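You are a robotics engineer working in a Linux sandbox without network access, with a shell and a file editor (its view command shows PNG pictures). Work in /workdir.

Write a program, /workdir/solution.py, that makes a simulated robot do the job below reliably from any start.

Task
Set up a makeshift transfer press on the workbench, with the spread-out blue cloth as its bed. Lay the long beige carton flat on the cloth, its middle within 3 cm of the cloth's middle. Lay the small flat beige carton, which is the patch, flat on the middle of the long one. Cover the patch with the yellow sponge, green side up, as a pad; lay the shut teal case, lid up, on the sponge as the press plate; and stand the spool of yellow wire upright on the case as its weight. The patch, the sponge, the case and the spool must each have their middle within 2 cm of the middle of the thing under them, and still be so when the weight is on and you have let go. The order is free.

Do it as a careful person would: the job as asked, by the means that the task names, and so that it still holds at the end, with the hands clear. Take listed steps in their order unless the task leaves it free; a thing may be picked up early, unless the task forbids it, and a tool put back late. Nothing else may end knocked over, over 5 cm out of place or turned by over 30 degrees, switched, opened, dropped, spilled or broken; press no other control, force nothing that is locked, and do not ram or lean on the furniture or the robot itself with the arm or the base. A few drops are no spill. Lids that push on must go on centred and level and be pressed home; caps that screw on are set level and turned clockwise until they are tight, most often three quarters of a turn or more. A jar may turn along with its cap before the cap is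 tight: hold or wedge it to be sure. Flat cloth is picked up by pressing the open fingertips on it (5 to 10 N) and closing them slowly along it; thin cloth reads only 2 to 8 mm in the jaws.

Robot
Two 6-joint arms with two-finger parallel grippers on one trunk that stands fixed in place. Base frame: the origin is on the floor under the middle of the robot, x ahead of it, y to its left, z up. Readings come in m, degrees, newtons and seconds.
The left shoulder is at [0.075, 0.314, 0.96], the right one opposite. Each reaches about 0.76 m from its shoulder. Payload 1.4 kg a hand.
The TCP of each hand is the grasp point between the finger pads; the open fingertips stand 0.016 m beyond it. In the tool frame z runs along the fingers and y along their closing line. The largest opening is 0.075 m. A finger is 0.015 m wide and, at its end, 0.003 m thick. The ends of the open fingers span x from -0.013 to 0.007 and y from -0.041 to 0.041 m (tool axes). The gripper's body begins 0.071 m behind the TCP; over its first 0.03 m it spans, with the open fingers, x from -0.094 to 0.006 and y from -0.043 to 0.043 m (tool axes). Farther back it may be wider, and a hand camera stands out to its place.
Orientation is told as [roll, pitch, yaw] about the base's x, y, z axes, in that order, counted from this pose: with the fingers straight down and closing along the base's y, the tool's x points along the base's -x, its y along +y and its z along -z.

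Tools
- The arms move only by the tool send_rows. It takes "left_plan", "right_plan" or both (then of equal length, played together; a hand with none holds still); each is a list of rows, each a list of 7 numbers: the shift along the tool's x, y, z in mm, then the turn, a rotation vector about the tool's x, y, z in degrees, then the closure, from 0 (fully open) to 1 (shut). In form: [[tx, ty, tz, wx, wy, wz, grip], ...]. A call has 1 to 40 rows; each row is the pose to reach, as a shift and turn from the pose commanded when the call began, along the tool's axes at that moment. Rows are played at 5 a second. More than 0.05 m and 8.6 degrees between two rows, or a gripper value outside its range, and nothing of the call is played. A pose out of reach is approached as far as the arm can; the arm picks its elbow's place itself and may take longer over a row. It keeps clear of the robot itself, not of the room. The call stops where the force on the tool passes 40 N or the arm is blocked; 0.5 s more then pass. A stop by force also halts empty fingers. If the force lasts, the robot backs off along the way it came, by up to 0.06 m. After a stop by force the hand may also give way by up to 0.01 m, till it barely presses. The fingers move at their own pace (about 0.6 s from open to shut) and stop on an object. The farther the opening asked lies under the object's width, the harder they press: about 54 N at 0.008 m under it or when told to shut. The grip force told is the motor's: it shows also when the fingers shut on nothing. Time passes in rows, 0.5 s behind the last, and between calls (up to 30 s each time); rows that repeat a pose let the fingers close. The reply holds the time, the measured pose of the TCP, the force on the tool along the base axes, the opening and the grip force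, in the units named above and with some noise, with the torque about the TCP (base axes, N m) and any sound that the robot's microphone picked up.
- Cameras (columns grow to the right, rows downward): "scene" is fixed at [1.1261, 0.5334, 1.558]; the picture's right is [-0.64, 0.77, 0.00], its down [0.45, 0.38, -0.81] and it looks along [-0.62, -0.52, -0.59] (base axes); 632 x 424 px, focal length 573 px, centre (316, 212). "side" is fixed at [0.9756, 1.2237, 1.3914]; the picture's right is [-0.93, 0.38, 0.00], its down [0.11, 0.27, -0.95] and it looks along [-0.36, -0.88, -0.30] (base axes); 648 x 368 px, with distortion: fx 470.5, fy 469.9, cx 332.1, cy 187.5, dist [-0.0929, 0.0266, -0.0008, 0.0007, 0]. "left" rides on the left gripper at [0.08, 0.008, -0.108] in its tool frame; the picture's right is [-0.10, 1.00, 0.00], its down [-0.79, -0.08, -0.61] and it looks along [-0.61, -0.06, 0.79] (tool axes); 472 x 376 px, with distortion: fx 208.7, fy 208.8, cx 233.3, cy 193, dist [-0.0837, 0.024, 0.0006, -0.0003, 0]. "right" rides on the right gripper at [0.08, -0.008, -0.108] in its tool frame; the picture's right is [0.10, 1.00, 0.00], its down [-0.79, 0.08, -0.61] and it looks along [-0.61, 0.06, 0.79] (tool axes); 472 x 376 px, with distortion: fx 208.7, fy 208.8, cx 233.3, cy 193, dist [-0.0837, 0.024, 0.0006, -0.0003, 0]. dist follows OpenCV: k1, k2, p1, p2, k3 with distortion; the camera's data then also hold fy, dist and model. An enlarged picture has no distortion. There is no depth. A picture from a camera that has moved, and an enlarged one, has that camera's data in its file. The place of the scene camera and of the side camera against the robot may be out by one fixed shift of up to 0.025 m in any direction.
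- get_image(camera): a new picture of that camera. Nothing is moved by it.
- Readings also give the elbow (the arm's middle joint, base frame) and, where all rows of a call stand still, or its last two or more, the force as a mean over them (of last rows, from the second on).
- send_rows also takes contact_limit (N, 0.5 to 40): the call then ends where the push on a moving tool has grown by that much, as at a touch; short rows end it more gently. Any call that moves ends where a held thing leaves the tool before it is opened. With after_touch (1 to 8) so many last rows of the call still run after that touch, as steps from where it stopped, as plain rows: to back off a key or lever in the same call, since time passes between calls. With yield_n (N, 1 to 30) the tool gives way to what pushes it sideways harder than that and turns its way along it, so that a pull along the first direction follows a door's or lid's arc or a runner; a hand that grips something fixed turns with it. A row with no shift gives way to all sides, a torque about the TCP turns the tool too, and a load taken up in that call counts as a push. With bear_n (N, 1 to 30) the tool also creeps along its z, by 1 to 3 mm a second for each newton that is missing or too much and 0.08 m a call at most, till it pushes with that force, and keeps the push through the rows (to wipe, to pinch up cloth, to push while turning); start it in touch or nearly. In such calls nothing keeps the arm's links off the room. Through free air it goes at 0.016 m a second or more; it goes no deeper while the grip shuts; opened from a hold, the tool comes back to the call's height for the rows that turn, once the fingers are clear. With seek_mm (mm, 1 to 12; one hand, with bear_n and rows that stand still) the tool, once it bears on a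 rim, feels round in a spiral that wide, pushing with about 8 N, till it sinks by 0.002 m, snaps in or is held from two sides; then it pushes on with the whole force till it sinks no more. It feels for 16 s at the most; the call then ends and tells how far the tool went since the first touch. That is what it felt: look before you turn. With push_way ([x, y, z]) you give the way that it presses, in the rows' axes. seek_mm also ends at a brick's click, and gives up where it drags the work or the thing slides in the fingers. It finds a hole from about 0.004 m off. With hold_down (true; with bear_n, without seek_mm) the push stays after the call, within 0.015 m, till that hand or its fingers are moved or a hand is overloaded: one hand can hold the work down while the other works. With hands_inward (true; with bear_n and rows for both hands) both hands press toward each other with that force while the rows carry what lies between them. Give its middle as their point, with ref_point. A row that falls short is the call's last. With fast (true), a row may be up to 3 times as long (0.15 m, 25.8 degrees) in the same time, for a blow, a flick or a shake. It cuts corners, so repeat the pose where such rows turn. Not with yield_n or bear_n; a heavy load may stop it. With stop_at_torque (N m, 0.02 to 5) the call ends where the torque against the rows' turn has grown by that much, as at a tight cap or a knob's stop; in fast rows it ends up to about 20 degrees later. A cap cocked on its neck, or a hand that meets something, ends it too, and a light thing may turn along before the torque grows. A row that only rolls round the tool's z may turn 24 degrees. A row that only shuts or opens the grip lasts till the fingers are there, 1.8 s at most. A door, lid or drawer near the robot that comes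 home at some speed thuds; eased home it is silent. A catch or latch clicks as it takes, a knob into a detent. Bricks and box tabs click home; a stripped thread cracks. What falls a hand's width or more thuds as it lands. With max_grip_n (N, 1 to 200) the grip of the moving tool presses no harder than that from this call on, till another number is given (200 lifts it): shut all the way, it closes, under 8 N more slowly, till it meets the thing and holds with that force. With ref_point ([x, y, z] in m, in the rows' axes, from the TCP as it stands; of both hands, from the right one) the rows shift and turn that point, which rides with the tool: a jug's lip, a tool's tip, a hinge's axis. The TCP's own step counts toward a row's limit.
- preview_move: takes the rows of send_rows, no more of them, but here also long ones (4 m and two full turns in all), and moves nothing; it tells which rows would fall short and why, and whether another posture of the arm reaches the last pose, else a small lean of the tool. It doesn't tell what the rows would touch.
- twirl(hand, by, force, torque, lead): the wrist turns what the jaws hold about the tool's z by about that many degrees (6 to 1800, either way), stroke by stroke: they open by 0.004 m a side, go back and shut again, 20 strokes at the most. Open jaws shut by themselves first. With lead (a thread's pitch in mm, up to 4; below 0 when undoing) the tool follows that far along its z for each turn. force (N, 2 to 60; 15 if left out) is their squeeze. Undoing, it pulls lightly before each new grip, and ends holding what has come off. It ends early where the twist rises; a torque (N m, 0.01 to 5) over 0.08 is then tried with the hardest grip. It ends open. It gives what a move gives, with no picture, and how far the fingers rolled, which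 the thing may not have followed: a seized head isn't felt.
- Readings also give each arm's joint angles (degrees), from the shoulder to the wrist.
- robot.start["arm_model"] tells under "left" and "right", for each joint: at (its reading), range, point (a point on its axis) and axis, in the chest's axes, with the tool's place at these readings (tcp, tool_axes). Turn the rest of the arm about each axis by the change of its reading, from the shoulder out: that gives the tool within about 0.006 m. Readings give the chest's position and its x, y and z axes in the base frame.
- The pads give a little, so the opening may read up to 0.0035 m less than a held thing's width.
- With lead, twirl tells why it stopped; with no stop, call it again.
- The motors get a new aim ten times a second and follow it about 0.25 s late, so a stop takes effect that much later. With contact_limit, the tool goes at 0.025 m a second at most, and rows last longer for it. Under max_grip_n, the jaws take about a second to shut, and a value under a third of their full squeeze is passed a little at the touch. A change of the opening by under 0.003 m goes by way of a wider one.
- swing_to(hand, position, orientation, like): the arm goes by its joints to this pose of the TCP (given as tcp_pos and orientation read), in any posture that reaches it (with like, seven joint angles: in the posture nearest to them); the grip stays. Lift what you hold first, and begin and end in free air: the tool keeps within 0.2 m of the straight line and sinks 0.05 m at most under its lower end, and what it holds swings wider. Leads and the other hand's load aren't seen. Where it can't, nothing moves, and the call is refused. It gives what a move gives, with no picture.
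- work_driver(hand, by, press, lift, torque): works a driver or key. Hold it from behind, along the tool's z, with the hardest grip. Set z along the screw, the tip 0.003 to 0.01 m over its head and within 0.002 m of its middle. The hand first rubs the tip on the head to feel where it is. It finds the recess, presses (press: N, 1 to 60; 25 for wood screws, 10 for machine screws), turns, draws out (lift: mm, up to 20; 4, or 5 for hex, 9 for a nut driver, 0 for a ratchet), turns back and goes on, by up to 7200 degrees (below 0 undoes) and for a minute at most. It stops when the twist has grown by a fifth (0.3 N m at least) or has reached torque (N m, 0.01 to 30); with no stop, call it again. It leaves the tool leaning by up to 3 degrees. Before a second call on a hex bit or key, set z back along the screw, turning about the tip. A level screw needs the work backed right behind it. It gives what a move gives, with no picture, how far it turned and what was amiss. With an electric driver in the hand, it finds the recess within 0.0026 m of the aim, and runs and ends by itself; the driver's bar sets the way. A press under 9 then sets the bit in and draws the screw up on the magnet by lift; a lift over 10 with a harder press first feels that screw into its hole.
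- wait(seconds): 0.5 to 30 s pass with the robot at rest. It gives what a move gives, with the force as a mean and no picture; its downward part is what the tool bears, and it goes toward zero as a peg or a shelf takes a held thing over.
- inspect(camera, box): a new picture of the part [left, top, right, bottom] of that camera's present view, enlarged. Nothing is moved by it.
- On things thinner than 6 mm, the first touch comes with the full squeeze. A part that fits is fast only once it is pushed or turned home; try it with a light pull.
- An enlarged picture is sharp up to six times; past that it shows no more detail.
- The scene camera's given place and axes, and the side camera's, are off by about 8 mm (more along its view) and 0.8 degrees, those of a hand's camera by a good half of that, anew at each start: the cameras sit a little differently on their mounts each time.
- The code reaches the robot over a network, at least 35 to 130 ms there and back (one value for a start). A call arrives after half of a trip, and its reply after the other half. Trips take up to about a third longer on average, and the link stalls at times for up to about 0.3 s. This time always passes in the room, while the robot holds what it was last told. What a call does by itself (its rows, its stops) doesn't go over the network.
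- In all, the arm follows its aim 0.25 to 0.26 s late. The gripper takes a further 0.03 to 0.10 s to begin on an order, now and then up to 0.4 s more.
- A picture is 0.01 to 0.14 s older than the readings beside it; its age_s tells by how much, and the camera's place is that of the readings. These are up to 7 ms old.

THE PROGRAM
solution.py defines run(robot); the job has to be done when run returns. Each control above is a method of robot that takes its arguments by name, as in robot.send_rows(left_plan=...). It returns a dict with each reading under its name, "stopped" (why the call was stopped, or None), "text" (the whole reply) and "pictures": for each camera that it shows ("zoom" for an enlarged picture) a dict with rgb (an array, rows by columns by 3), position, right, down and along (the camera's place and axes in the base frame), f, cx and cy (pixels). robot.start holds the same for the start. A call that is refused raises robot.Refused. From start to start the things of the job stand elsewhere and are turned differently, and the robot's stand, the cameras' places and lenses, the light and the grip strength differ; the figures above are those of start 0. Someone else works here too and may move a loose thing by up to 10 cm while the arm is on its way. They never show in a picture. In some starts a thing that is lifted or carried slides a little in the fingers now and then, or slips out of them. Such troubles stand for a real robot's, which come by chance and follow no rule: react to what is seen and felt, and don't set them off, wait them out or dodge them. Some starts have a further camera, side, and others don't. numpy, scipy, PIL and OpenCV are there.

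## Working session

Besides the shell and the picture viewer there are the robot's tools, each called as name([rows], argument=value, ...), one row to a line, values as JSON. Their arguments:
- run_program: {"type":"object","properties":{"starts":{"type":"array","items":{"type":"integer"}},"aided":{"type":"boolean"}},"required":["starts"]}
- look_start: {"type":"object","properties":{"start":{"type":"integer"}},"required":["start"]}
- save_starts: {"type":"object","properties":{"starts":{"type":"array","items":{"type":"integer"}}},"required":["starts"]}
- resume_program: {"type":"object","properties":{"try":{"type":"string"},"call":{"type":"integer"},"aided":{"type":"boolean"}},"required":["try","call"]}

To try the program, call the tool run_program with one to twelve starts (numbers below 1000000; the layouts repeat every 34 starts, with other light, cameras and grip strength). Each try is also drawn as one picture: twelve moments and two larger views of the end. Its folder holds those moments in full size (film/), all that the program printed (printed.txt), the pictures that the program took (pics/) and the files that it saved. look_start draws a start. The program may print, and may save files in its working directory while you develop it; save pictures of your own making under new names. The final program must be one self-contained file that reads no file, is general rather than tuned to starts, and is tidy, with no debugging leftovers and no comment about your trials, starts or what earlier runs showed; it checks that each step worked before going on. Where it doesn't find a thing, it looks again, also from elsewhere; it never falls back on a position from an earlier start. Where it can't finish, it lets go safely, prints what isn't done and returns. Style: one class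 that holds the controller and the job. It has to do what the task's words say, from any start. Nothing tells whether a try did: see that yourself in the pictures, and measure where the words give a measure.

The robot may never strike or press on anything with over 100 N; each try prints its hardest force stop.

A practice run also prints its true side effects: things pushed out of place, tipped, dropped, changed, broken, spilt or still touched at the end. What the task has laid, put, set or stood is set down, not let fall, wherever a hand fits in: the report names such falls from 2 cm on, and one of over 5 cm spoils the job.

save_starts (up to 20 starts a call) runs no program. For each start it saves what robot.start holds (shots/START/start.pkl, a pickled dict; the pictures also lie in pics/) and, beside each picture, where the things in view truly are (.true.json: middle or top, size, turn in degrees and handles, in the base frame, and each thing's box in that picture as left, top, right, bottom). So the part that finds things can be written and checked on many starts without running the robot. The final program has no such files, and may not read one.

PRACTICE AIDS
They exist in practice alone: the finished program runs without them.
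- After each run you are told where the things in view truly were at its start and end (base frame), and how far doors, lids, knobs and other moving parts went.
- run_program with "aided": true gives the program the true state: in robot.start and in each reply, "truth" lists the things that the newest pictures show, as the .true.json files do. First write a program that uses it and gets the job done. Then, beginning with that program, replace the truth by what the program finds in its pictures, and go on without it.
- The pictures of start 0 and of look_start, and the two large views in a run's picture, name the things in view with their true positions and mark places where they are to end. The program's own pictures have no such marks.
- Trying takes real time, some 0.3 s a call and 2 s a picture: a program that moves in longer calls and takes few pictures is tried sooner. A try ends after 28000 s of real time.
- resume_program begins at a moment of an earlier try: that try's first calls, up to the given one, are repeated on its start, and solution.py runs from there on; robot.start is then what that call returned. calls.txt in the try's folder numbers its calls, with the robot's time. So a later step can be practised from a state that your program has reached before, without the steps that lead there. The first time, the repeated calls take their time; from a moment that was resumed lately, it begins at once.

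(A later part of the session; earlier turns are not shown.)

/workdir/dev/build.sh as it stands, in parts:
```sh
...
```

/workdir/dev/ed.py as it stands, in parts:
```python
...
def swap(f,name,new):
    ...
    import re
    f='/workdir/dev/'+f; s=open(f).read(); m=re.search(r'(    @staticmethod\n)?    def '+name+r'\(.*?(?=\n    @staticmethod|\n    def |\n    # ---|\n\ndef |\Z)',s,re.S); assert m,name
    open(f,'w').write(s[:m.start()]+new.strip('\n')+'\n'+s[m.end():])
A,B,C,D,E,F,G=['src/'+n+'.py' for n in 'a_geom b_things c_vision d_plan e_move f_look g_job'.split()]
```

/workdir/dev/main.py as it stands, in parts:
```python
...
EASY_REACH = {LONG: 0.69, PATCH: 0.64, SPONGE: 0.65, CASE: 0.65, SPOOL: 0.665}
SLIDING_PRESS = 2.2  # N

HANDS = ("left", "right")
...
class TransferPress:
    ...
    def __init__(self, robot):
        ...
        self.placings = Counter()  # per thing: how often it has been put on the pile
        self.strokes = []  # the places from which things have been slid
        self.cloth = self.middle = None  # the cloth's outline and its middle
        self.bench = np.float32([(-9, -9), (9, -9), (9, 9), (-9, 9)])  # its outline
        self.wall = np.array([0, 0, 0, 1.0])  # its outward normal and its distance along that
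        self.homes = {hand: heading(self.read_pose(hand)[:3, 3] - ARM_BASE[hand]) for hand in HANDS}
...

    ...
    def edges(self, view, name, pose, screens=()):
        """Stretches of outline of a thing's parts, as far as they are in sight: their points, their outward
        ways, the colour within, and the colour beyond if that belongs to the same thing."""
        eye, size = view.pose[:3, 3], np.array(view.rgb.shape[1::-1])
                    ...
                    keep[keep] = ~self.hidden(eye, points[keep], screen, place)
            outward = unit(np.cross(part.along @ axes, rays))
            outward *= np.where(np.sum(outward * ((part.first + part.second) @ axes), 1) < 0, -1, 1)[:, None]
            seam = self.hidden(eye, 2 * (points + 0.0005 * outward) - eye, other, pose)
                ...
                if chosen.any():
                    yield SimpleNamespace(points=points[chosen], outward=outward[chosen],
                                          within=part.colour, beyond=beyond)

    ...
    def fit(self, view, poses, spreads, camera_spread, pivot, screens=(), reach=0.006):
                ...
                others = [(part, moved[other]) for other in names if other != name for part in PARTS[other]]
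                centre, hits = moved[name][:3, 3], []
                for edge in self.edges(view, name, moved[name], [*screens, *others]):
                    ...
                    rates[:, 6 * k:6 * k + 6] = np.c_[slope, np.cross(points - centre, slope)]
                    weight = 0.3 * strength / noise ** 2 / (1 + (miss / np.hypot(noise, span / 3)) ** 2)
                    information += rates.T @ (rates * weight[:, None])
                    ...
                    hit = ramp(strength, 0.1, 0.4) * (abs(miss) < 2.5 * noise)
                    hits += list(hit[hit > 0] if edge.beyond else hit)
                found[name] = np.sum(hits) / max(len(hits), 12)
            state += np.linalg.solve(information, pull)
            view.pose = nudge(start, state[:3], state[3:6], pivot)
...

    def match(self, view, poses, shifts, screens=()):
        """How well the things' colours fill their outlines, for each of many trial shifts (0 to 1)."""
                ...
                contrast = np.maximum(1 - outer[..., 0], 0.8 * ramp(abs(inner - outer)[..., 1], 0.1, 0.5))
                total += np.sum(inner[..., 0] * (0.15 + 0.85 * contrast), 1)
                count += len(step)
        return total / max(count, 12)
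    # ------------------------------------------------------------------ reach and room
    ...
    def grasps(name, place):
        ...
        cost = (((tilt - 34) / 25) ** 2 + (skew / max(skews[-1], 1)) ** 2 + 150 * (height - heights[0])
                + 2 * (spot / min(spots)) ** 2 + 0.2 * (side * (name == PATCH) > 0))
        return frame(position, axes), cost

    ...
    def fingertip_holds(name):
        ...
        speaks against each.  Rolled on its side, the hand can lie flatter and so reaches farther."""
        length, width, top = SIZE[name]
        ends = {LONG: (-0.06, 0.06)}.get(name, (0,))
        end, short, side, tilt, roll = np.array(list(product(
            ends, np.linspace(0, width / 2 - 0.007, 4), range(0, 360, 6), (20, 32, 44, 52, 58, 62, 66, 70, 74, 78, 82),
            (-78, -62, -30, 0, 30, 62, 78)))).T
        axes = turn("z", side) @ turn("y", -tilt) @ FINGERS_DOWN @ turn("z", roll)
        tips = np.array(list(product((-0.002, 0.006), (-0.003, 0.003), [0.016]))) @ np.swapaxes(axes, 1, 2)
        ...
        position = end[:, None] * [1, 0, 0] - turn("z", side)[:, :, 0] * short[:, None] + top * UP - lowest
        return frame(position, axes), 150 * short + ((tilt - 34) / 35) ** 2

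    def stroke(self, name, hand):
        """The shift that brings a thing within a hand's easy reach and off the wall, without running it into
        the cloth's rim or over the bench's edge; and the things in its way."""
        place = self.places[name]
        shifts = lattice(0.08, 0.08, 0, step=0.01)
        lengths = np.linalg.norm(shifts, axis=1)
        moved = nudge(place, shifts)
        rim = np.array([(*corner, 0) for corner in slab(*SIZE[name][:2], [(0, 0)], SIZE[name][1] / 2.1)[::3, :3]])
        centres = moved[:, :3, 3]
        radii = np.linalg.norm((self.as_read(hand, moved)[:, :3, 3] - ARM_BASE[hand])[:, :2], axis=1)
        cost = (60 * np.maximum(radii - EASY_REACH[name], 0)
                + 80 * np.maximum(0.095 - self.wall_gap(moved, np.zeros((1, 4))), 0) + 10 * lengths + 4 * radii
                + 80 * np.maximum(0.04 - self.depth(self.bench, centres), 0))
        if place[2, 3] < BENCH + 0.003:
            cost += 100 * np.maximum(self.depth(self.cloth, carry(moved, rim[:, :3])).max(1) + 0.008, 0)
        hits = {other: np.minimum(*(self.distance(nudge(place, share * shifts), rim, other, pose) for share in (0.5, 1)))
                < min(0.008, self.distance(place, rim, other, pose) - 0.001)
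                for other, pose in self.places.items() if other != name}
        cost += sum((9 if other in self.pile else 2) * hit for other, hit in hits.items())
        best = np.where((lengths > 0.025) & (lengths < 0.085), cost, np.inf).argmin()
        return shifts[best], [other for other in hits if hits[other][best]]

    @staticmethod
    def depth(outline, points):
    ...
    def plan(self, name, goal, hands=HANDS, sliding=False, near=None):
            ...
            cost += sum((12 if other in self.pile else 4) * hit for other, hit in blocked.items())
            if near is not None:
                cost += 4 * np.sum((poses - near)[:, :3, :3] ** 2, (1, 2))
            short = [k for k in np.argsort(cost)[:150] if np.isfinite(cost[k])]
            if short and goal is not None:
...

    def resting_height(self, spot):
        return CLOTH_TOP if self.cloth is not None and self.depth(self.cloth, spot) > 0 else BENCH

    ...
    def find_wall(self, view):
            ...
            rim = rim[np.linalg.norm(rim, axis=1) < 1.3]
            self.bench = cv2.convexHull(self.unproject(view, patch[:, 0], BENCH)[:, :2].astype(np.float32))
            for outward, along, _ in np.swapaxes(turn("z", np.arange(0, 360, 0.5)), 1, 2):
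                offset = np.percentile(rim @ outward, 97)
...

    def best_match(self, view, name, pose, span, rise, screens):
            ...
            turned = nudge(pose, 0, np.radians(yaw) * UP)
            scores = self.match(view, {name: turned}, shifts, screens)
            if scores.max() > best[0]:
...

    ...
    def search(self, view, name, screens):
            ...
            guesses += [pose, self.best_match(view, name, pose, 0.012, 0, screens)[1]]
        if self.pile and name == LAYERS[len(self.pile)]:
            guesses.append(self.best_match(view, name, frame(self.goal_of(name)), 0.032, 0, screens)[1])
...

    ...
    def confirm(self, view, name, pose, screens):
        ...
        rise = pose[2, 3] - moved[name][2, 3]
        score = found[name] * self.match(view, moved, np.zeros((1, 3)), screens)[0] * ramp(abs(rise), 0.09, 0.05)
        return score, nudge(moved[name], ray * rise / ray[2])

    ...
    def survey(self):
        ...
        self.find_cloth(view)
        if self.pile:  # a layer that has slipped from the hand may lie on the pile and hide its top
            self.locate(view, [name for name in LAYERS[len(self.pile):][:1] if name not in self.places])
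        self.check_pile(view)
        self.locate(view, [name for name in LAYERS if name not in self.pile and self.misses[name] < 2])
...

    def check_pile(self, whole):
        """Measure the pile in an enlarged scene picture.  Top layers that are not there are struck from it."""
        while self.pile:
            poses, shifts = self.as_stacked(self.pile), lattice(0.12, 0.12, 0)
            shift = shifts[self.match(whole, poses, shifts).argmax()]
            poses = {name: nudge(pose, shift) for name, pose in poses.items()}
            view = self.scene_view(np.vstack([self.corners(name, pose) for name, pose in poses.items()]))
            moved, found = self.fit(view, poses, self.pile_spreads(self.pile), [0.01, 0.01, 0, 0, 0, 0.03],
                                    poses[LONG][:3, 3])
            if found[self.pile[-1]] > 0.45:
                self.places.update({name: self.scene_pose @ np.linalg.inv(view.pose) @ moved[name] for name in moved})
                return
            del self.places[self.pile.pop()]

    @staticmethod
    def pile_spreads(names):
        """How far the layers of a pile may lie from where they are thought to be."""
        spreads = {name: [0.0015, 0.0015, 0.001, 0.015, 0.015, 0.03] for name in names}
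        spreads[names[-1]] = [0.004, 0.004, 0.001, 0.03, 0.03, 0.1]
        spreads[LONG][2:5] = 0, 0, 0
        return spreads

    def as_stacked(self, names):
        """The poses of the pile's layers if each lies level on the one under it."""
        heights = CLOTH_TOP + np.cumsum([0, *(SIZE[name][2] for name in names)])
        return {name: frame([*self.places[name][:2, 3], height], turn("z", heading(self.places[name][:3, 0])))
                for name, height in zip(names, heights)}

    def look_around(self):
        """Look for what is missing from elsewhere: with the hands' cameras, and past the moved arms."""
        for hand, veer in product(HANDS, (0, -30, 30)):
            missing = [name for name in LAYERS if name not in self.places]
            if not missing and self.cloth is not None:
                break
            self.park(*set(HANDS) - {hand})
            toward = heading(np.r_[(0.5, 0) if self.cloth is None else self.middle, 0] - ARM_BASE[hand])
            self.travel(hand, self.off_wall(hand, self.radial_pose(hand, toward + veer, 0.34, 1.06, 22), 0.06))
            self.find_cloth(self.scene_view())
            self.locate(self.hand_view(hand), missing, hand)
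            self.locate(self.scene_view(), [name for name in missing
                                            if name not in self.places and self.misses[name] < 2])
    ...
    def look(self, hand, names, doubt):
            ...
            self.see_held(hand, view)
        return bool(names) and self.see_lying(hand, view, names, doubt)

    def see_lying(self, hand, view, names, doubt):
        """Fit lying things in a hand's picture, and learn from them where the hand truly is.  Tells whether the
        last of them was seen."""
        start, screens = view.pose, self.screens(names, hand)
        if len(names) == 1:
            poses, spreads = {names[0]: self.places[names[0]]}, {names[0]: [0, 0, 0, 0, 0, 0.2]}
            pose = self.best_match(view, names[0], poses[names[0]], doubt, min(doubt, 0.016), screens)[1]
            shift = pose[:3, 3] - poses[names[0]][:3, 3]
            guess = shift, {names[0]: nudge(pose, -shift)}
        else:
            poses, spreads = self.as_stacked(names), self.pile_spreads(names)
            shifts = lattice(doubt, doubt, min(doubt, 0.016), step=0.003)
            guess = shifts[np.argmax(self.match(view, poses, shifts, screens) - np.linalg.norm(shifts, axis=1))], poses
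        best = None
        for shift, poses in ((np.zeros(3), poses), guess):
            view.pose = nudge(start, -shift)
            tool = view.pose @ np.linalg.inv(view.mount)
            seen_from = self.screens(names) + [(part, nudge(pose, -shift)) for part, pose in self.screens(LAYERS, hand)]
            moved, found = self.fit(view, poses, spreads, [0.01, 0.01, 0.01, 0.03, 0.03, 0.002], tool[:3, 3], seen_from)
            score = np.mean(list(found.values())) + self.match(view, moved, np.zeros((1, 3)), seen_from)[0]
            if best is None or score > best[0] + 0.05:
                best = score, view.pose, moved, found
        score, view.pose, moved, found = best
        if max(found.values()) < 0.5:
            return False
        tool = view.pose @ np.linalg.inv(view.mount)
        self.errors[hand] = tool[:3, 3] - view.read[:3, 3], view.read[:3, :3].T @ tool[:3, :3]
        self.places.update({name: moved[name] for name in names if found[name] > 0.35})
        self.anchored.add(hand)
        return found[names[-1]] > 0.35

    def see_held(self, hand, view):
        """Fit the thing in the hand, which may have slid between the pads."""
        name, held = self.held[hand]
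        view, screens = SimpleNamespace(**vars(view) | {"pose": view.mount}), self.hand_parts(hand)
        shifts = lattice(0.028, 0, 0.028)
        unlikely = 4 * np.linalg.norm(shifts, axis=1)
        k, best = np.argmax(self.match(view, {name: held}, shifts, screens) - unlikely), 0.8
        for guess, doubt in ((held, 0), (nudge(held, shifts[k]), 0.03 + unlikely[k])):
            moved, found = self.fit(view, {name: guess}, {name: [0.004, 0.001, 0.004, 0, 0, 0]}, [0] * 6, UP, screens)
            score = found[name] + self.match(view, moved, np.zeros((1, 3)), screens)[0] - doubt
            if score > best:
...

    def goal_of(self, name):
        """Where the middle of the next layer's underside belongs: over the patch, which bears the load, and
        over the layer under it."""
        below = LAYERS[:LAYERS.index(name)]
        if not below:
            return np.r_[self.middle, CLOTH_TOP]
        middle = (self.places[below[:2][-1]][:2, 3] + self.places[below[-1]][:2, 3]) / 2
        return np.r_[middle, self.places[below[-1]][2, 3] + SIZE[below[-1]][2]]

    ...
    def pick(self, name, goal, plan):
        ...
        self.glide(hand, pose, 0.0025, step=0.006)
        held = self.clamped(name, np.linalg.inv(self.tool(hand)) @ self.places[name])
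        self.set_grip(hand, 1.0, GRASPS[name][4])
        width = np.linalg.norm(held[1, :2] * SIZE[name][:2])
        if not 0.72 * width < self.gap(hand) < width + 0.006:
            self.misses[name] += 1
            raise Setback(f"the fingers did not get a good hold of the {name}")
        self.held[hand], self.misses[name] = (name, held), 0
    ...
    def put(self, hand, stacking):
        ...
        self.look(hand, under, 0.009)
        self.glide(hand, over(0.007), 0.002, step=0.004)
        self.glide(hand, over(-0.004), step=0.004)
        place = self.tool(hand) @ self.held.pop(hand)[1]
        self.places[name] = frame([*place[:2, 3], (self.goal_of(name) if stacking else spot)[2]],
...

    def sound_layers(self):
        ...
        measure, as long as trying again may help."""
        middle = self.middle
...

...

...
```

View /workdir/dev/v.png

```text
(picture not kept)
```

```bash
cd /workdir/dev; python - <<'E'
from tv import *
for name in (LONG,PATCH,SPOOL):
  print(name)
  for tilt in (60,62,64,66,68,70,74,78,82):
    o=f'{tilt} '
    for roll in (30,40,46,52,58,62,70,78,88,100):
        axes=turn('y',-tilt)@FINGERS_DOWN@turn('z',roll)
        tips=np.array(list(product((-0.002,0.006),(-0.003,0.003),[0.016])))@axes.T
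        T=frame(SIZE[name][2]*UP-tips[tips[:,2].argmin()],axes); z=carry(T,HAND_BALLS[:,:3])[:,2]-HAND_BALLS[:,3]
        zf=carry(T,SHUT_FINGERS[:,:3])[:,2]-SHUT_FINGERS[:,3]
        o+=f' r{roll}:{z.min()*1000:3.0f}({z.argmin()})'
    print(o)
E
```

```text
long carton
60  r30:  6(4) r40: 12(4) r46: 16(4) r52: 21(4) r58: 27(4) r62: 31(4) r70: 27(3) r78: 20(3) r88: 12(3) r100:  6(3)
62  r30:  1(4) r40:  7(4) r46: 11(4) r52: 17(4) r58: 22(4) r62: 26(4) r70: 24(3) r78: 17(3) r88:  9(3) r100:  3(3)
64  r30: -5(4) r40:  2(4) r46:  6(4) r52: 12(4) r58: 17(4) r62: 22(4) r70: 21(3) r78: 14(3) r88:  6(3) r100: -1(3)
66  r30:-10(4) r40: -3(4) r46:  1(4) r52:  7(4) r58: 13(4) r62: 17(4) r70: 18(3) r78: 11(3) r88:  3(3) r100: -4(3)
68  r30:-15(4) r40: -8(4) r46: -3(4) r52:  2(4) r58:  8(4) r62: 12(4) r70: 15(3) r78:  8(3) r88: -0(3) r100: -7(3)
70  r30:-20(4) r40:-13(4) r46: -8(4) r52: -3(4) r58:  3(4) r62:  7(4) r70: 12(3) r78:  5(3) r88: -4(3) r100:-11(3)
74  r30:-30(4) r40:-23(4) r46:-18(4) r52:-13(4) r58: -7(4) r62: -2(4) r70:  6(3) r78: -2(3) r88:-10(3) r100:-17(3)
78  r30:-40(4) r40:-33(4) r46:-28(4) r52:-23(4) r58:-16(4) r62:-12(4) r70: -2(4) r78: -8(3) r88:-16(3) r100:-24(3)
82  r30:-50(4) r40:-43(4) r46:-38(4) r52:-32(4) r58:-26(4) r62:-21(4) r70:-12(4) r78:-14(3) r88:-23(3) r100:-30(3)
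patch
60  r30:  2(4) r40:  8(4) r46: 12(4) r52: 17(4) r58: 23(4) r62: 27(4) r70: 23(3) r78: 16(3) r88:  8(3) r100:  2(3)
62  r30: -3(4) r40:  3(4) r46:  7(4) r52: 13(4) r58: 18(4) r62: 22(4) r70: 20(3) r78: 13(3) r88:  5(3) r100: -1(3)
64  r30: -9(4) r40: -2(4) r46:  2(4) r52:  8(4) r58: 13(4) r62: 18(4) r70: 17(3) r78: 10(3) r88:  2(3) r100: -5(3)
66  r30:-14(4) r40: -7(4) r46: -3(4) r52:  3(4) r58:  9(4) r62: 13(4) r70: 14(3) r78:  7(3) r88: -1(3) r100: -8(3)
68  r30:-19(4) r40:-12(4) r46: -7(4) r52: -2(4) r58:  4(4) r62:  8(4) r70: 11(3) r78:  4(3) r88: -4(3) r100:-11(3)
70  r30:-24(4) r40:-17(4) r46:-12(4) r52: -7(4) r58: -1(4) r62:  3(4) r70:  8(3) r78:  1(3) r88: -8(3) r100:-15(3)
74  r30:-34(4) r40:-27(4) r46:-22(4) r52:-17(4) r58:-11(4) r62: -6(4) r70:  2(3) r78: -6(3) r88:-14(3) r100:-21(3)
78  r30:-44(4) r40:-37(4) r46:-32(4) r52:-27(4) r58:-20(4) r62:-16(4) r70: -6(4) r78:-12(3) r88:-20(3) r100:-28(3)
82  r30:-54(4) r40:-47(4) r46:-42(4) r52:-36(4) r58:-30(4) r62:-25(4) r70:-16(4) r78:-18(3) r88:-27(3) r100:-34(3)
spool
60  r30: 30(4) r40: 36(4) r46: 40(4) r52: 45(4) r58: 51(4) r62: 55(4) r70: 51(3) r78: 44(3) r88: 36(3) r100: 30(3)
62  r30: 25(4) r40: 31(4) r46: 35(4) r52: 41(4) r58: 46(4) r62: 50(4) r70: 48(3) r78: 41(3) r88: 33(3) r100: 27(3)
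64  r30: 19(4) r40: 26(4) r46: 30(4) r52: 36(4) r58: 41(4) r62: 46(4) r70: 45(3) r78: 38(3) r88: 30(3) r100: 23(3)
66  r30: 14(4) r40: 21(4) r46: 25(4) r52: 31(4) r58: 37(4) r62: 41(4) r70: 42(3) r78: 35(3) r88: 27(3) r100: 20(3)
68  r30:  9(4) r40: 16(4) r46: 21(4) r52: 26(4) r58: 32(4) r62: 36(4) r70: 39(3) r78: 32(3) r88: 24(3) r100: 17(3)
70  r30:  4(4) r40: 11(4) r46: 16(4) r52: 21(4) r58: 27(4) r62: 31(4) r70: 36(3) r78: 29(3) r88: 20(3) r100: 13(3)
74  r30: -6(4) r40:  1(4) r46:  6(4) r52: 11(4) r58: 17(4) r62: 22(4) r70: 30(3) r78: 22(3) r88: 14(3) r100:  7(3)
78  r30:-16(4) r40: -9(4) r46: -4(4) r52:  1(4) r58:  8(4) r62: 12(4) r70: 22(4) r78: 16(3) r88:  8(3) r100:  0(3)
82  r30:-26(4) r40:-19(4) r46:-14(4) r52: -8(4) r58: -2(4) r62:  3(4) r70: 12(4) r78: 10(3) r88:  1(3) r100: -6(3)
```

```bash
cd /workdir/dev; rm -rf src_old2; cp -r src src_old2; cat t11.py; python - <<'E'
from ed import *
# ---- constants
sub(B,"SLIDING_PRESS = 2.2  # N\n","""SLIDING_PRESS = 3.0  # N
# Tilts and rolls of the hand at which a fingertip has grip on a smooth top: steep, or flat and on its side.
SLIDING_POSTURES = [*product((20, 32, 40), (0, -30, 30, -66, 66)), *product((66, 70), (-54, 54)),
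                    *product((65, 68, 71, 74, 78, 82), (-68, 68))]
""")
sub(B,"""        self.bench = np.float32([(-9, -9), (9, -9), (9, 9), (-9, 9)])  # its outline
""","")
sub(B,"""        self.strokes = []  # the places from which things have been slid
""","""        self.fumbles = []  # the tool poses at which the fingers got no hold
        self.strokes = []  # the places from which things have been slid
""")
sub(F,"""            self.bench = cv2.convexHull(self.unproject(view, patch[:, 0], BENCH)[:, :2].astype(np.float32))
""","")
# ---- planning
sub(D,"""        end, short, side, tilt, roll = np.array(list(product(
            ends, np.linspace(0, width / 2 - 0.007, 4), range(0, 360, 6), (20, 32, 44, 52, 58, 62, 66, 70, 74, 78, 82),
            (-78, -62, -30, 0, 30, 62, 78)))).T
""","""        end, short, side, tilt, roll = np.array([(*spot, *posture) for *spot, posture in product(
            ends, np.linspace(0, width / 2 - 0.007, 4), range(0, 360, 6), SLIDING_POSTURES)]).T
""")
sub(D,"return frame(position, axes), 150 * short + ((tilt - 34) / 35) ** 2","return frame(position, axes), 150 * short + abs(tilt - (32 if name == SPONGE else 68)) / 25")
sub(D,"ends = {LONG: (-0.06, 0.06)}.get(name, (0,))","ends = (-0.06, 0.06) if name == LONG else (0,)")
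sub(D,"        length, width, top = SIZE[name]\n","        _, width, top = SIZE[name]\n")
swap(D,'stroke','''
    def stroke(self, name, hand):
        """The shift that brings a thing within a hand's easy reach and off the wall, and the things in its way.
        It stays off the cloth's rim, and on the ground between the things, where there is sure to be bench."""
        place, shifts = self.places[name], lattice(0.08, 0.08, 0, step=0.01)
        lengths, moved = np.linalg.norm(shifts, axis=1), nudge(place, shifts)
        spots = PARTS[name][-1].spots[::3] * [1, 1, 0]
        rim = np.c_[spots, np.zeros(len(spots))]
        ground = np.vstack([self.cloth[:, 0], *(self.corners(*entry)[:, :2] for entry in self.places.items())])
        radii = np.linalg.norm((self.as_read(hand, moved)[:, :3, 3] - ARM_BASE[hand])[:, :2], axis=1)
        cost = (60 * np.maximum(radii - EASY_REACH[name], 0) + 10 * lengths + 4 * radii
                + 80 * np.maximum(0.095 - self.wall_gap(moved, np.zeros((1, 4))), 0)
                + 900 * np.maximum(0.014 - self.depth(cv2.convexHull(np.float32(ground)), moved[:, :3, 3]), 0))
        swept = np.array([nudge(place, share * shifts) for share in (0.5, 1)])
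        if place[2, 3] < BENCH + 0.003:
            cost += 150 * np.maximum(self.depth(self.cloth, carry(swept, spots)).max((0, 2)) + 0.008, 0)
        hits = {other: self.distance(swept, rim, other, pose).min(0)
                < min(0.008, self.distance(place, rim, other, pose) - 0.001)
                for other, pose in self.places.items() if other != name}
        cost += sum((9 if other in self.pile else 1) * hit for other, hit in hits.items())
        best = np.where((lengths > 0.025) & (lengths < 0.085), cost, np.inf).argmin()
        return shifts[best], [other for other in hits if hits[other][best]]
''')
sub(D,"""                + 2 * (spot / min(spots)) ** 2 + 0.2 * (side * (name == PATCH) > 0))
""","""                + 2 * (spot / min(spots)) ** 2 + (name == PATCH) * (side > 0) * (0.2 + (skew / 14) ** 2))
""")
sub(D,"""            if near is not None:
                cost += 4 * np.sum((poses - near)[:, :3, :3] ** 2, (1, 2))
""","""            for fumble in self.fumbles:
                cost += 4 * ramp(np.sum((poses - fumble)[:, :3] ** 2 * [1, 1, 1, 100], (1, 2)), 0.3, 0)
            if near is not None:
                cost += 4 * np.sum((poses - near)[:, :3, :3] ** 2, (1, 2))
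""")
sub(G,"""        held = self.clamped(name, np.linalg.inv(self.tool(hand)) @ self.places[name])
        self.set_grip(hand, 1.0, GRASPS[name][4])
        width = np.linalg.norm(held[1, :2] * SIZE[name][:2])
        if not 0.72 * width < self.gap(hand) < width + 0.006:
            self.misses[name] += 1
""","""        lying = np.linalg.inv(self.tool(hand)) @ self.places[name]
        held = self.clamped(name, lying)
        self.set_grip(hand, 1.0, GRASPS[name][4])
        width, askew = np.linalg.norm(held[1, :2] * SIZE[name][:2]), np.linalg.norm(held[1, :2] - lying[1, :2])
        if not 0.72 * width < self.gap(hand) < width + 0.005 + 0.015 * askew:
            self.misses[name] += 1
            self.fumbles.append(pose)
""")
# ---- vision: foreshortened edges count less
sub(C,"""            outward = unit(np.cross(part.along @ axes, rays))
""","""            outward = np.cross(part.along @ axes, rays)
            outward, lengths = unit(outward), np.linalg.norm(outward, axis=1)
""")
sub(C,"yield SimpleNamespace(points=points[chosen], outward=outward[chosen],\n","yield SimpleNamespace(points=points[chosen], outward=outward[chosen], lengths=lengths[chosen],\n")
sub(C,"""their points, their outward
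        ways, the colour within, and the colour beyond if that belongs to the same thing.\"\"\"""","""their points, outward ways
        and foreshortened lengths, the colour within, and the colour beyond if that belongs to the same thing.\"\"\"""")
sub(C,"centre, hits = moved[name][:3, 3], []","centre, seen, whole = moved[name][:3, 3], 0, 0")
sub(C,"weight = 0.3 * strength / noise ** 2 / (1 + (miss / np.hypot(noise, span / 3)) ** 2)","weight = 0.3 * edge.lengths * strength / noise ** 2 / (1 + (miss / np.hypot(noise, span / 3)) ** 2)")
sub(C,"""                    hits += list(hit[hit > 0] if edge.beyond else hit)
                found[name] = np.sum(hits) / max(len(hits), 12)
""","""                    seen, whole = seen + edge.lengths @ hit, whole + edge.lengths @ ((hit > 0) | (not edge.beyond))
                found[name] = seen / max(whole, 10)
""")
sub(C,"""                total += np.sum(inner[..., 0] * (0.15 + 0.85 * contrast), 1)
                count += len(step)
        return total / max(count, 12)""","""                total += (inner[..., 0] * (0.15 + 0.85 * contrast)) @ edge.lengths[::2]
                count += edge.lengths[::2].sum()
        return total / max(count, 10)""")
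sub(C,"def match(self, view, poses, shifts, screens=()):","def match(self, view, poses, screens=(), shifts=np.zeros((1, 3))):")
sub(F,"self.match(view, {name: turned}, shifts, screens)","self.match(view, {name: turned}, screens, shifts)")
sub(F,"found[name] * self.match(view, moved, np.zeros((1, 3)), screens)[0]","found[name] * self.match(view, moved, screens)[0]")
swap(F,'check_pile','''
    def check_pile(self, whole):
        """Measure the pile in an enlarged scene picture.  Top layers that are not there are struck from it."""
        while self.pile:
            poses, shifts = self.as_stacked(self.pile), lattice(0.12, 0.12, 0)
            shift = shifts[self.match(whole, poses, (), shifts).argmax()]
            poses = {name: nudge(pose, shift) for name, pose in poses.items()}
            view = self.scene_view(np.vstack([self.corners(name, pose) for name, pose in poses.items()]))
            terms = [0.01, 0.01, 0, 0, 0, 0.03], poses[LONG][:3, 3], ()
            best = self.seek_top(view, self.judge(view, view.pose, poses, *terms), self.pile, *terms)
            if best.found[self.pile[-1]] > 0.45:
                for name, pose in best.poses.items():
                    self.places[name] = self.scene_pose @ np.linalg.inv(best.camera) @ pose
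                return
            del self.places[self.pile.pop()]

    def judge(self, view, camera, poses, camera_spread, pivot, screens):
        """Fit one lying thing, or the layers of the pile, from a guess of the camera's pose.  Gives the
        outcome and its score (0 to 2)."""
        *lower, top = poses
        spreads = {name: [0.0015, 0.0015, 0.001, 0.015, 0.015, 0.03] for name in lower}
        spreads[top] = [0.004, 0.004, 0.001, 0.03, 0.03, 0.1] if lower else [0, 0, 0, 0, 0, 0.2]
        spreads[next(iter(poses))][2:5] = 0, 0, 0
        view.pose = camera
        moved, found = self.fit(view, poses, spreads, camera_spread, pivot, screens)
        shown = np.mean([found[name] for name in poses if name != PATCH or name == top])
        return SimpleNamespace(camera=view.pose, poses=moved, found=found,
                               score=shown + self.match(view, moved, screens)[0])

    def seek_top(self, view, best, layers, camera_spread, pivot, screens):
        """Try whether a pile of these layers, with the top one wherever it matches best, fits the picture
        better than the outcome so far."""
        if len(layers) == 1:
            return best
        view.pose, poses, top = best.camera, self.as_stacked(layers, best.poses), layers[-1]
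        under = [(part, poses[name]) for name in layers[:-1] for part in PARTS[name]]
        poses[top] = self.best_match(view, top, poses[top], 0.024, 0, [*screens, *under])[1]
        other = self.judge(view, best.camera, poses, camera_spread, pivot, screens)
        return other if other.score > best.score + 0.06 else best
''')
import re
s=open(F).read(); s=re.sub(r'    @staticmethod\n    def pile_spreads.*?return spreads\n\n','',s,flags=re.S); open(F,'w').write(s)
swap(F,'as_stacked','''
    def as_stacked(self, names, places=None):
        """The poses of the pile's layers if each lies level on the one under it."""
        places, heights = places or self.places, CLOTH_TOP + np.cumsum([0, *(SIZE[name][2] for name in names)])
        return {name: frame([*places[name][:2, 3], height], turn("z", heading(places[name][:3, 0])))
                for name, height in zip(names, heights)}
''')
swap(F,'see_lying','''
    def see_lying(self, hand, view, names, doubt):
        """Fit a lying thing or the pile in a hand's picture, and learn from that where the hand truly is.  Tells
        whether all is there."""
        start, screens, rise = view.pose, self.screens(names, hand), np.clip(doubt / 2, 0.009, 0.028)
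        if len(names) == 1:
            poses = {names[0]: self.places[names[0]]}
            pose = self.best_match(view, names[0], poses[names[0]], doubt, rise, screens)[1]
            shift = pose[:3, 3] - poses[names[0]][:3, 3]
            guess = shift, {names[0]: nudge(pose, -shift)}
        else:
            poses, shifts = self.as_stacked(names), lattice(doubt, doubt, rise, step=0.003)
            guess = shifts[np.argmax(self.match(view, poses, screens, shifts) - np.linalg.norm(shifts, axis=1))], poses
        best = None
        for shift, poses in ((np.zeros(3), poses), guess):
            camera = nudge(start, -shift)
            terms = ([0.01, 0.01, 0.01, 0.03, 0.03, 0.002], (camera @ np.linalg.inv(view.mount))[:3, 3],
                     self.screens(names) + [(part, nudge(pose, -shift)) for part, pose in self.screens(LAYERS, hand)])
            outcome = self.judge(view, camera, poses, *terms)
            if best is None or outcome.score > best.score + 0.05:
                best, best_terms = outcome, terms
        best = self.seek_top(view, best, names, *best_terms)
        if PATCH in names[:-1]:  # it cannot be seen under the sponge, but its height can
            best = self.seek_top(view, best, [name for name in names if name != PATCH], *best_terms)
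        if max(best.found.values()) < 0.5:
            return False
        tool = best.camera @ np.linalg.inv(view.mount)
        self.errors[hand] = tool[:3, 3] - view.read[:3, 3], view.read[:3, :3].T @ tool[:3, :3]
        self.anchored.add(hand)
        self.places.update({name: pose for name, pose in best.poses.items() if best.found[name] > 0.35})
        if len(best.poses) < len(names):
            self.pile.remove(PATCH)
            del self.places[PATCH]
            raise Setback("the patch has slid out from under the sponge")
        return best.found[names[-1]] > 0.35
''')
sub(F,"""        k, best = np.argmax(self.match(view, {name: held}, shifts, screens) - unlikely), 0.8
        for guess, doubt in ((held, 0), (nudge(held, shifts[k]), 0.03 + unlikely[k])):
""","""        k, best = np.argmax(self.match(view, {name: held}, screens, shifts) - unlikely), 0.8
        for guess, doubt in ((held, 0), (nudge(held, shifts[k]), 0.1 + unlikely[k])):
""")
sub(F,"found[name] + self.match(view, moved, np.zeros((1, 3)), screens)[0] - doubt","found[name] + self.match(view, moved, screens)[0] - doubt")
sub(F,"if self.pile and name == LAYERS[len(self.pile)]:","if name in self.next_layer():")
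sub(F,"""        if self.pile:  # a layer that has slipped from the hand may lie on the pile and hide its top
            self.locate(view, [name for name in LAYERS[len(self.pile):][:1] if name not in self.places])
""","""        # A layer that has slipped from the hand may lie on the pile and hide its top.
        self.locate(view, [name for name in self.next_layer() if name not in self.places])
""")
sub(F,"    def resting_height(","""    def next_layer(self):
        \"\"\"The layer that belongs on the pile's top, in a tuple that is empty if there is none.\"\"\"
        return LAYERS[LAYERS.index(self.pile[-1]) + 1:][:1] if self.pile else ()

    def resting_height(""")
swap(G,'goal_of','''
    def goal_of(self, name):
        """Where the middle of a layer's underside belongs.  All that the patch bears goes over its middle."""
        below = [layer for layer in self.pile if LAYERS.index(layer) < LAYERS.index(name)]
        if not below:
            return np.r_[self.middle, CLOTH_TOP]
        return np.r_[self.places[below[:2][-1]][:2, 3], self.places[below[-1]][2, 3] + SIZE[below[-1]][2]]
''')
swap(G,'sound_layers','''
    def sound_layers(self):
        """How many layers of the pile, from below, lie flat, centred and in their order.  The top one is held
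        to a closer measure, which keeps the pile in balance, as long as trying again may help."""
        middle = self.middle
        for count, name in enumerate(self.pile):
            place, allowed = self.places[name], 0.027 if name == LONG else 0.017
            if name == self.pile[-1] and self.placings[name] < 3:
                middle, allowed = self.goal_of(name)[:2], 0.018 if name == LONG else 0.008
            if name != LAYERS[count] or np.linalg.norm(place[:2, 3] - middle) > allowed or place[2, 2] < 0.99:
                return count
            middle = place[:2, 3]
        return len(self.pile)
''')
sub(G,"""        if name not in self.places:
            raise Impasse(f"the {name} was not found")
        bed =""","""        if self.pile[sound:] not in ([], [name]):
            self.move(self.pile[-1], False)
            return False
        if name not in self.places:
            raise Impasse(f"the {name} was not found")
        bed =""")
sub(G,"""        if len(self.pile) > sound + 1:
            self.move(self.pile[-1], False)
        elif on_bed:
            self.move(on_bed[0], False)
        else:
            self.move(name, True)
        return False""","""        self.move(on_bed[0] if on_bed else name, stacking=not on_bed)
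        return False""")
sub(G,"""        self.glide(hand, over(0.007), 0.002, step=0.004)
        self.glide(hand, over(-0.004), step=0.004)
""","""        self.glide(hand, over(0.008), 0.002, step=0.004)
        # Pressed on the patch, the squeezed sponge would shoot it away.
        self.glide(hand, over(0.004 if name == SPONGE else -0.002), step=0.004)
""")
E
./build.sh; python tp.py | cut -c1-200
```

```text
# offline: survey on the logged pictures
from tv import *
run=sys.argv[1]; start,log=load(run)
for kind,n,b,args,pic,truth,a in log:
    if kind=='look' and a['held']:
        p=revive(start,b,pic); h=args[0]; was=p.held[h][1][:3,3]*1000; p.look(*args); print(n,p.held[h][0],was,p.held[h][1][:3,3]*1000)Traceback (most recent call last):
  File "/workdir/dev/tp.py", line 3, in <module>
    st=pickle.load(open(f'/workdir/shots/{s}/start.pkl','rb')); r=Replay(st); r.pic=st['pictures']; p=TransferPress(r); p.survey()
                                                                                                                        ~~~~~~~~^^
  File "/workdir/dev/main.py", line 891, in survey
    self.locate(view, [name for name in LAYERS if name not in self.pile and self.misses[name] < 2])
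    ~~~~~~~~~~~^^^^^^^^^^^^^^^^^^^^^^^^^^^^^^^^^^^^^^^^^^^^^^^^^^^^^^^^^^^^^^^^^^^^^^^^^^^^^^^^^^^^
  File "/workdir/dev/main.py", line 832, in locate
    options = self.confirm_closely(name, options, screens)
  File "/workdir/dev/main.py", line 850, in confirm_closely
    view = self.scene_view(self.corners(name, place))
  File "/workdir/dev/main.py", line 871, in scene_view
    picture = self.robot.inspect(camera="scene", box=self.box_about(whole, around, 12))["pictures"]["zoom"]
              ~~~~~~~~~~~~~~~~~~~~~~~~~~~~~~~~~~~~~~~~~~~~~~~~~~~~~~~~~~~~~~~~~~~~~~~~~~~~~~~~~~~~~^^^^^^^^
KeyError: 'zoom'
```

```bash
cd /workdir/dev; python - <<'E'
from ed import *
sub('tv.py',"    inspect=get_image\n","""    def inspect(s,camera,box):
        if 'zoom' in s.pic: return {'pictures':s.pic}
        q=dict(s.pic[camera]); z=q['rgb'].shape[1]/(box[2]-box[0]); q['rgb']=cv2.resize(q['rgb'][box[1]:box[3],box[0]:box[2]],None,fx=z,fy=z,interpolation=cv2.INTER_CUBIC)
        q['f']*=z; q['cx']=(q['cx']-box[0])*z; q['cy']=(q['cy']-box[1])*z; return {'pictures':{'zoom':q}}
""")
sub('tp.py'," p.bench=(p.bench+sh[:2]).astype(np.float32);","")
sub('tp.py',"            if b.sliding: o+=","            for x in b.blockers: B[x]=frame([mid[0]-.1,mid[1]-.12,CLOTH_TOP])\n            if b.sliding: o+=")
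E
nproc; seq 0 33 | xargs -P 6 -n 3 python tp.py | sort -n | cut -c1-220
```

```text
2
 0 |long l38 o0|patc l38 o0|spon SLIDE(-7,-3 t65 r70 o6) r54 o10[spoo]|case r42 o0|spoo l46 o0 1.2
 1 |long l52 o50|patc l38 o0|spon SLIDE(-2,5 t32 r-6 o3) r32 o0|case l42 o0|spoo r54 o0 1.1
 2 |long l54 o15|patc r42 o0|spon SLIDE(-2,4 t32 r-2 o1) r32 o0|case r32 o0|spoo r52 o0 1.9
 3 |long l49 o15|patc l38 o0|spon r32 o0|case l42 o0|spoo r49 o0 0.5
 4 |long l42 o0|patc l46 o0|spon r52 o0|case r38 o0|spoo SLIDE(-8,-2 t78 r-70 o7) r54 o0 1.0
 5 |long SLIDE(-8,1 t66 r57 o65) l49 o40|patc l49 o0|spon r42 o0|case l52 o0|spoo r56 o0 1.3
 6 |long l49 o0|patc l52 o0|spon r32 o0|case l42 o0|spoo r49 o0 0.6
 7 |long l42 o0|patc l46 o0|spon SLIDE(-1,3 t32 r-9 o1) r32 o0|case l49 o0|spoo r42 o0 1.6
 8 |long l42 o15|patc l38 o0|spon r42 o0|case l42 o0|spoo r38 o0 1.1
 9 |long r52 o50|patc r32 o0|spon r42 o0|case r32 o0|spoo SLIDE(-4,6 t70 r-51 o5) r52 o0 1.1
10 |long SLIDE(-8,1 t66 r57 o65)[patc] l49 o40|patc r38 o0|spon r42 o0|case l52 o0|spoo SLIDE(-3,-1 t78 r-69 o7) SLIDE(-7,-1 t70 r-53 o5) r52 o0 1.7
11 |long l42 o15|patc l38 o0|spon r32 o0|case l42 o0|spoo r56 o0 0.5
12 |long l42 o15|patc l38 o0|spon r32 o0|case l42 o0|spoo r46 o0 1.2
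13 |long l49 o0|patc l49 o0|spon r42 o0|case r49 o0|spoo r49 o0 1.1
14 |long l52 o50|patc l38 o0|spon r32 o0|case l42 o0|spoo r46 o0 0.8
15 |long SLIDE(-7,0 t65 r57 o64) l46 o40|patc l46 o0|spon r38 o0|case l49 o0|spoo r49 o0 0.8
16 |long l42 o0|patc l38 o0|spon SLIDE(-2,5 t32 r-5 o1) r32 o0[spoo]|case l42 o0|spoo r38 o0 0.8
17 |long l46 o15|patc l49 o0|spon r42 o0|case r49 o0|spoo r56 o0 0.8
18 |long SLIDE(-8,1 t65 r62 o65) l49 o40|patc l49 o0|spon SLIDE(-1,3 t32 r-8 o1) r32 o0|case r46 o0|spoo r52 o0 2.1
19 |long l46 o0|patc l38 o0|spon r32 o0|case l42 o0|spoo r38 o0 0.9
20 |long l49 o50[case]|patc l52 o0|spon r42 o0|case r46 o0|spoo SLIDE(-3,6 t66 r-40 o5) r49 o0 0.6
21 |long l38 o0|patc l38 o0|spon r52 o0|case r42 o0|spoo SLIDE(-8,-2 t70 r-58 o5) r52 o0 1.3
22 |long SLIDE(-6,6 t65 r-71 o64) l49 o50[case]|patc l49 o0|spon SLIDE(-2,5 t40 r-26 o0) r38 o0|case r32 o0|spoo r52 o0 1.4
23 |long l46 o30|patc l46 o0|spon r32 o0|case l49 o0|spoo r42 o0 0.2
24 |long l46 o30|patc l38 o0|spon r32 o0|case l42 o0|spoo r52 o0 0.5
25 |long l42 o0|patc l38 o0|spon r32 o0|case l42 o0|spoo r38 o0 0.8
26 |long SLIDE(-4,1 t65 r-51 o61)[patc] l52 o30|patc r32 o0|spon r32 o0|case r32 o0|spoo r46 o0 0.8
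27 |long l46 o30|patc l46 o0|spon SLIDE(-1,3 t32 r-10 o1) r32 o0|case l49 o0|spoo r42 o0 1.5
28 |long l42 o40|patc l46 o0|spon r32 o0|case l49 o0|spoo SLIDE(-7,0 t70 r-53 o5) r52 o0 1.0
29 |long SLIDE(-7,1 t68 r-61 o63) l52 o40|patc l52 o0|spon r38 o0|case r42 o0|spoo r46 o0 0.3
30 |long l42 o0|patc r38 o0|spon r49 o0|case r38 o0|spoo SLIDE(-8,-1 t78 r-70 o7) r56 o0 1.1
31 |long l49 o30|patc l38 o0|spon r32 o0|case l42 o0|spoo r52 o0 0.5
32 |long l42 o15|patc l38 o0|spon r32 o0|case l42 o0|spoo r46 o0 0.3
33 |long l46 o40|patc l38 o0|spon SLIDE(-1,3 t32 r-19 o1) r32 o0|case l42 o0|spoo r56 o0 1.4
```

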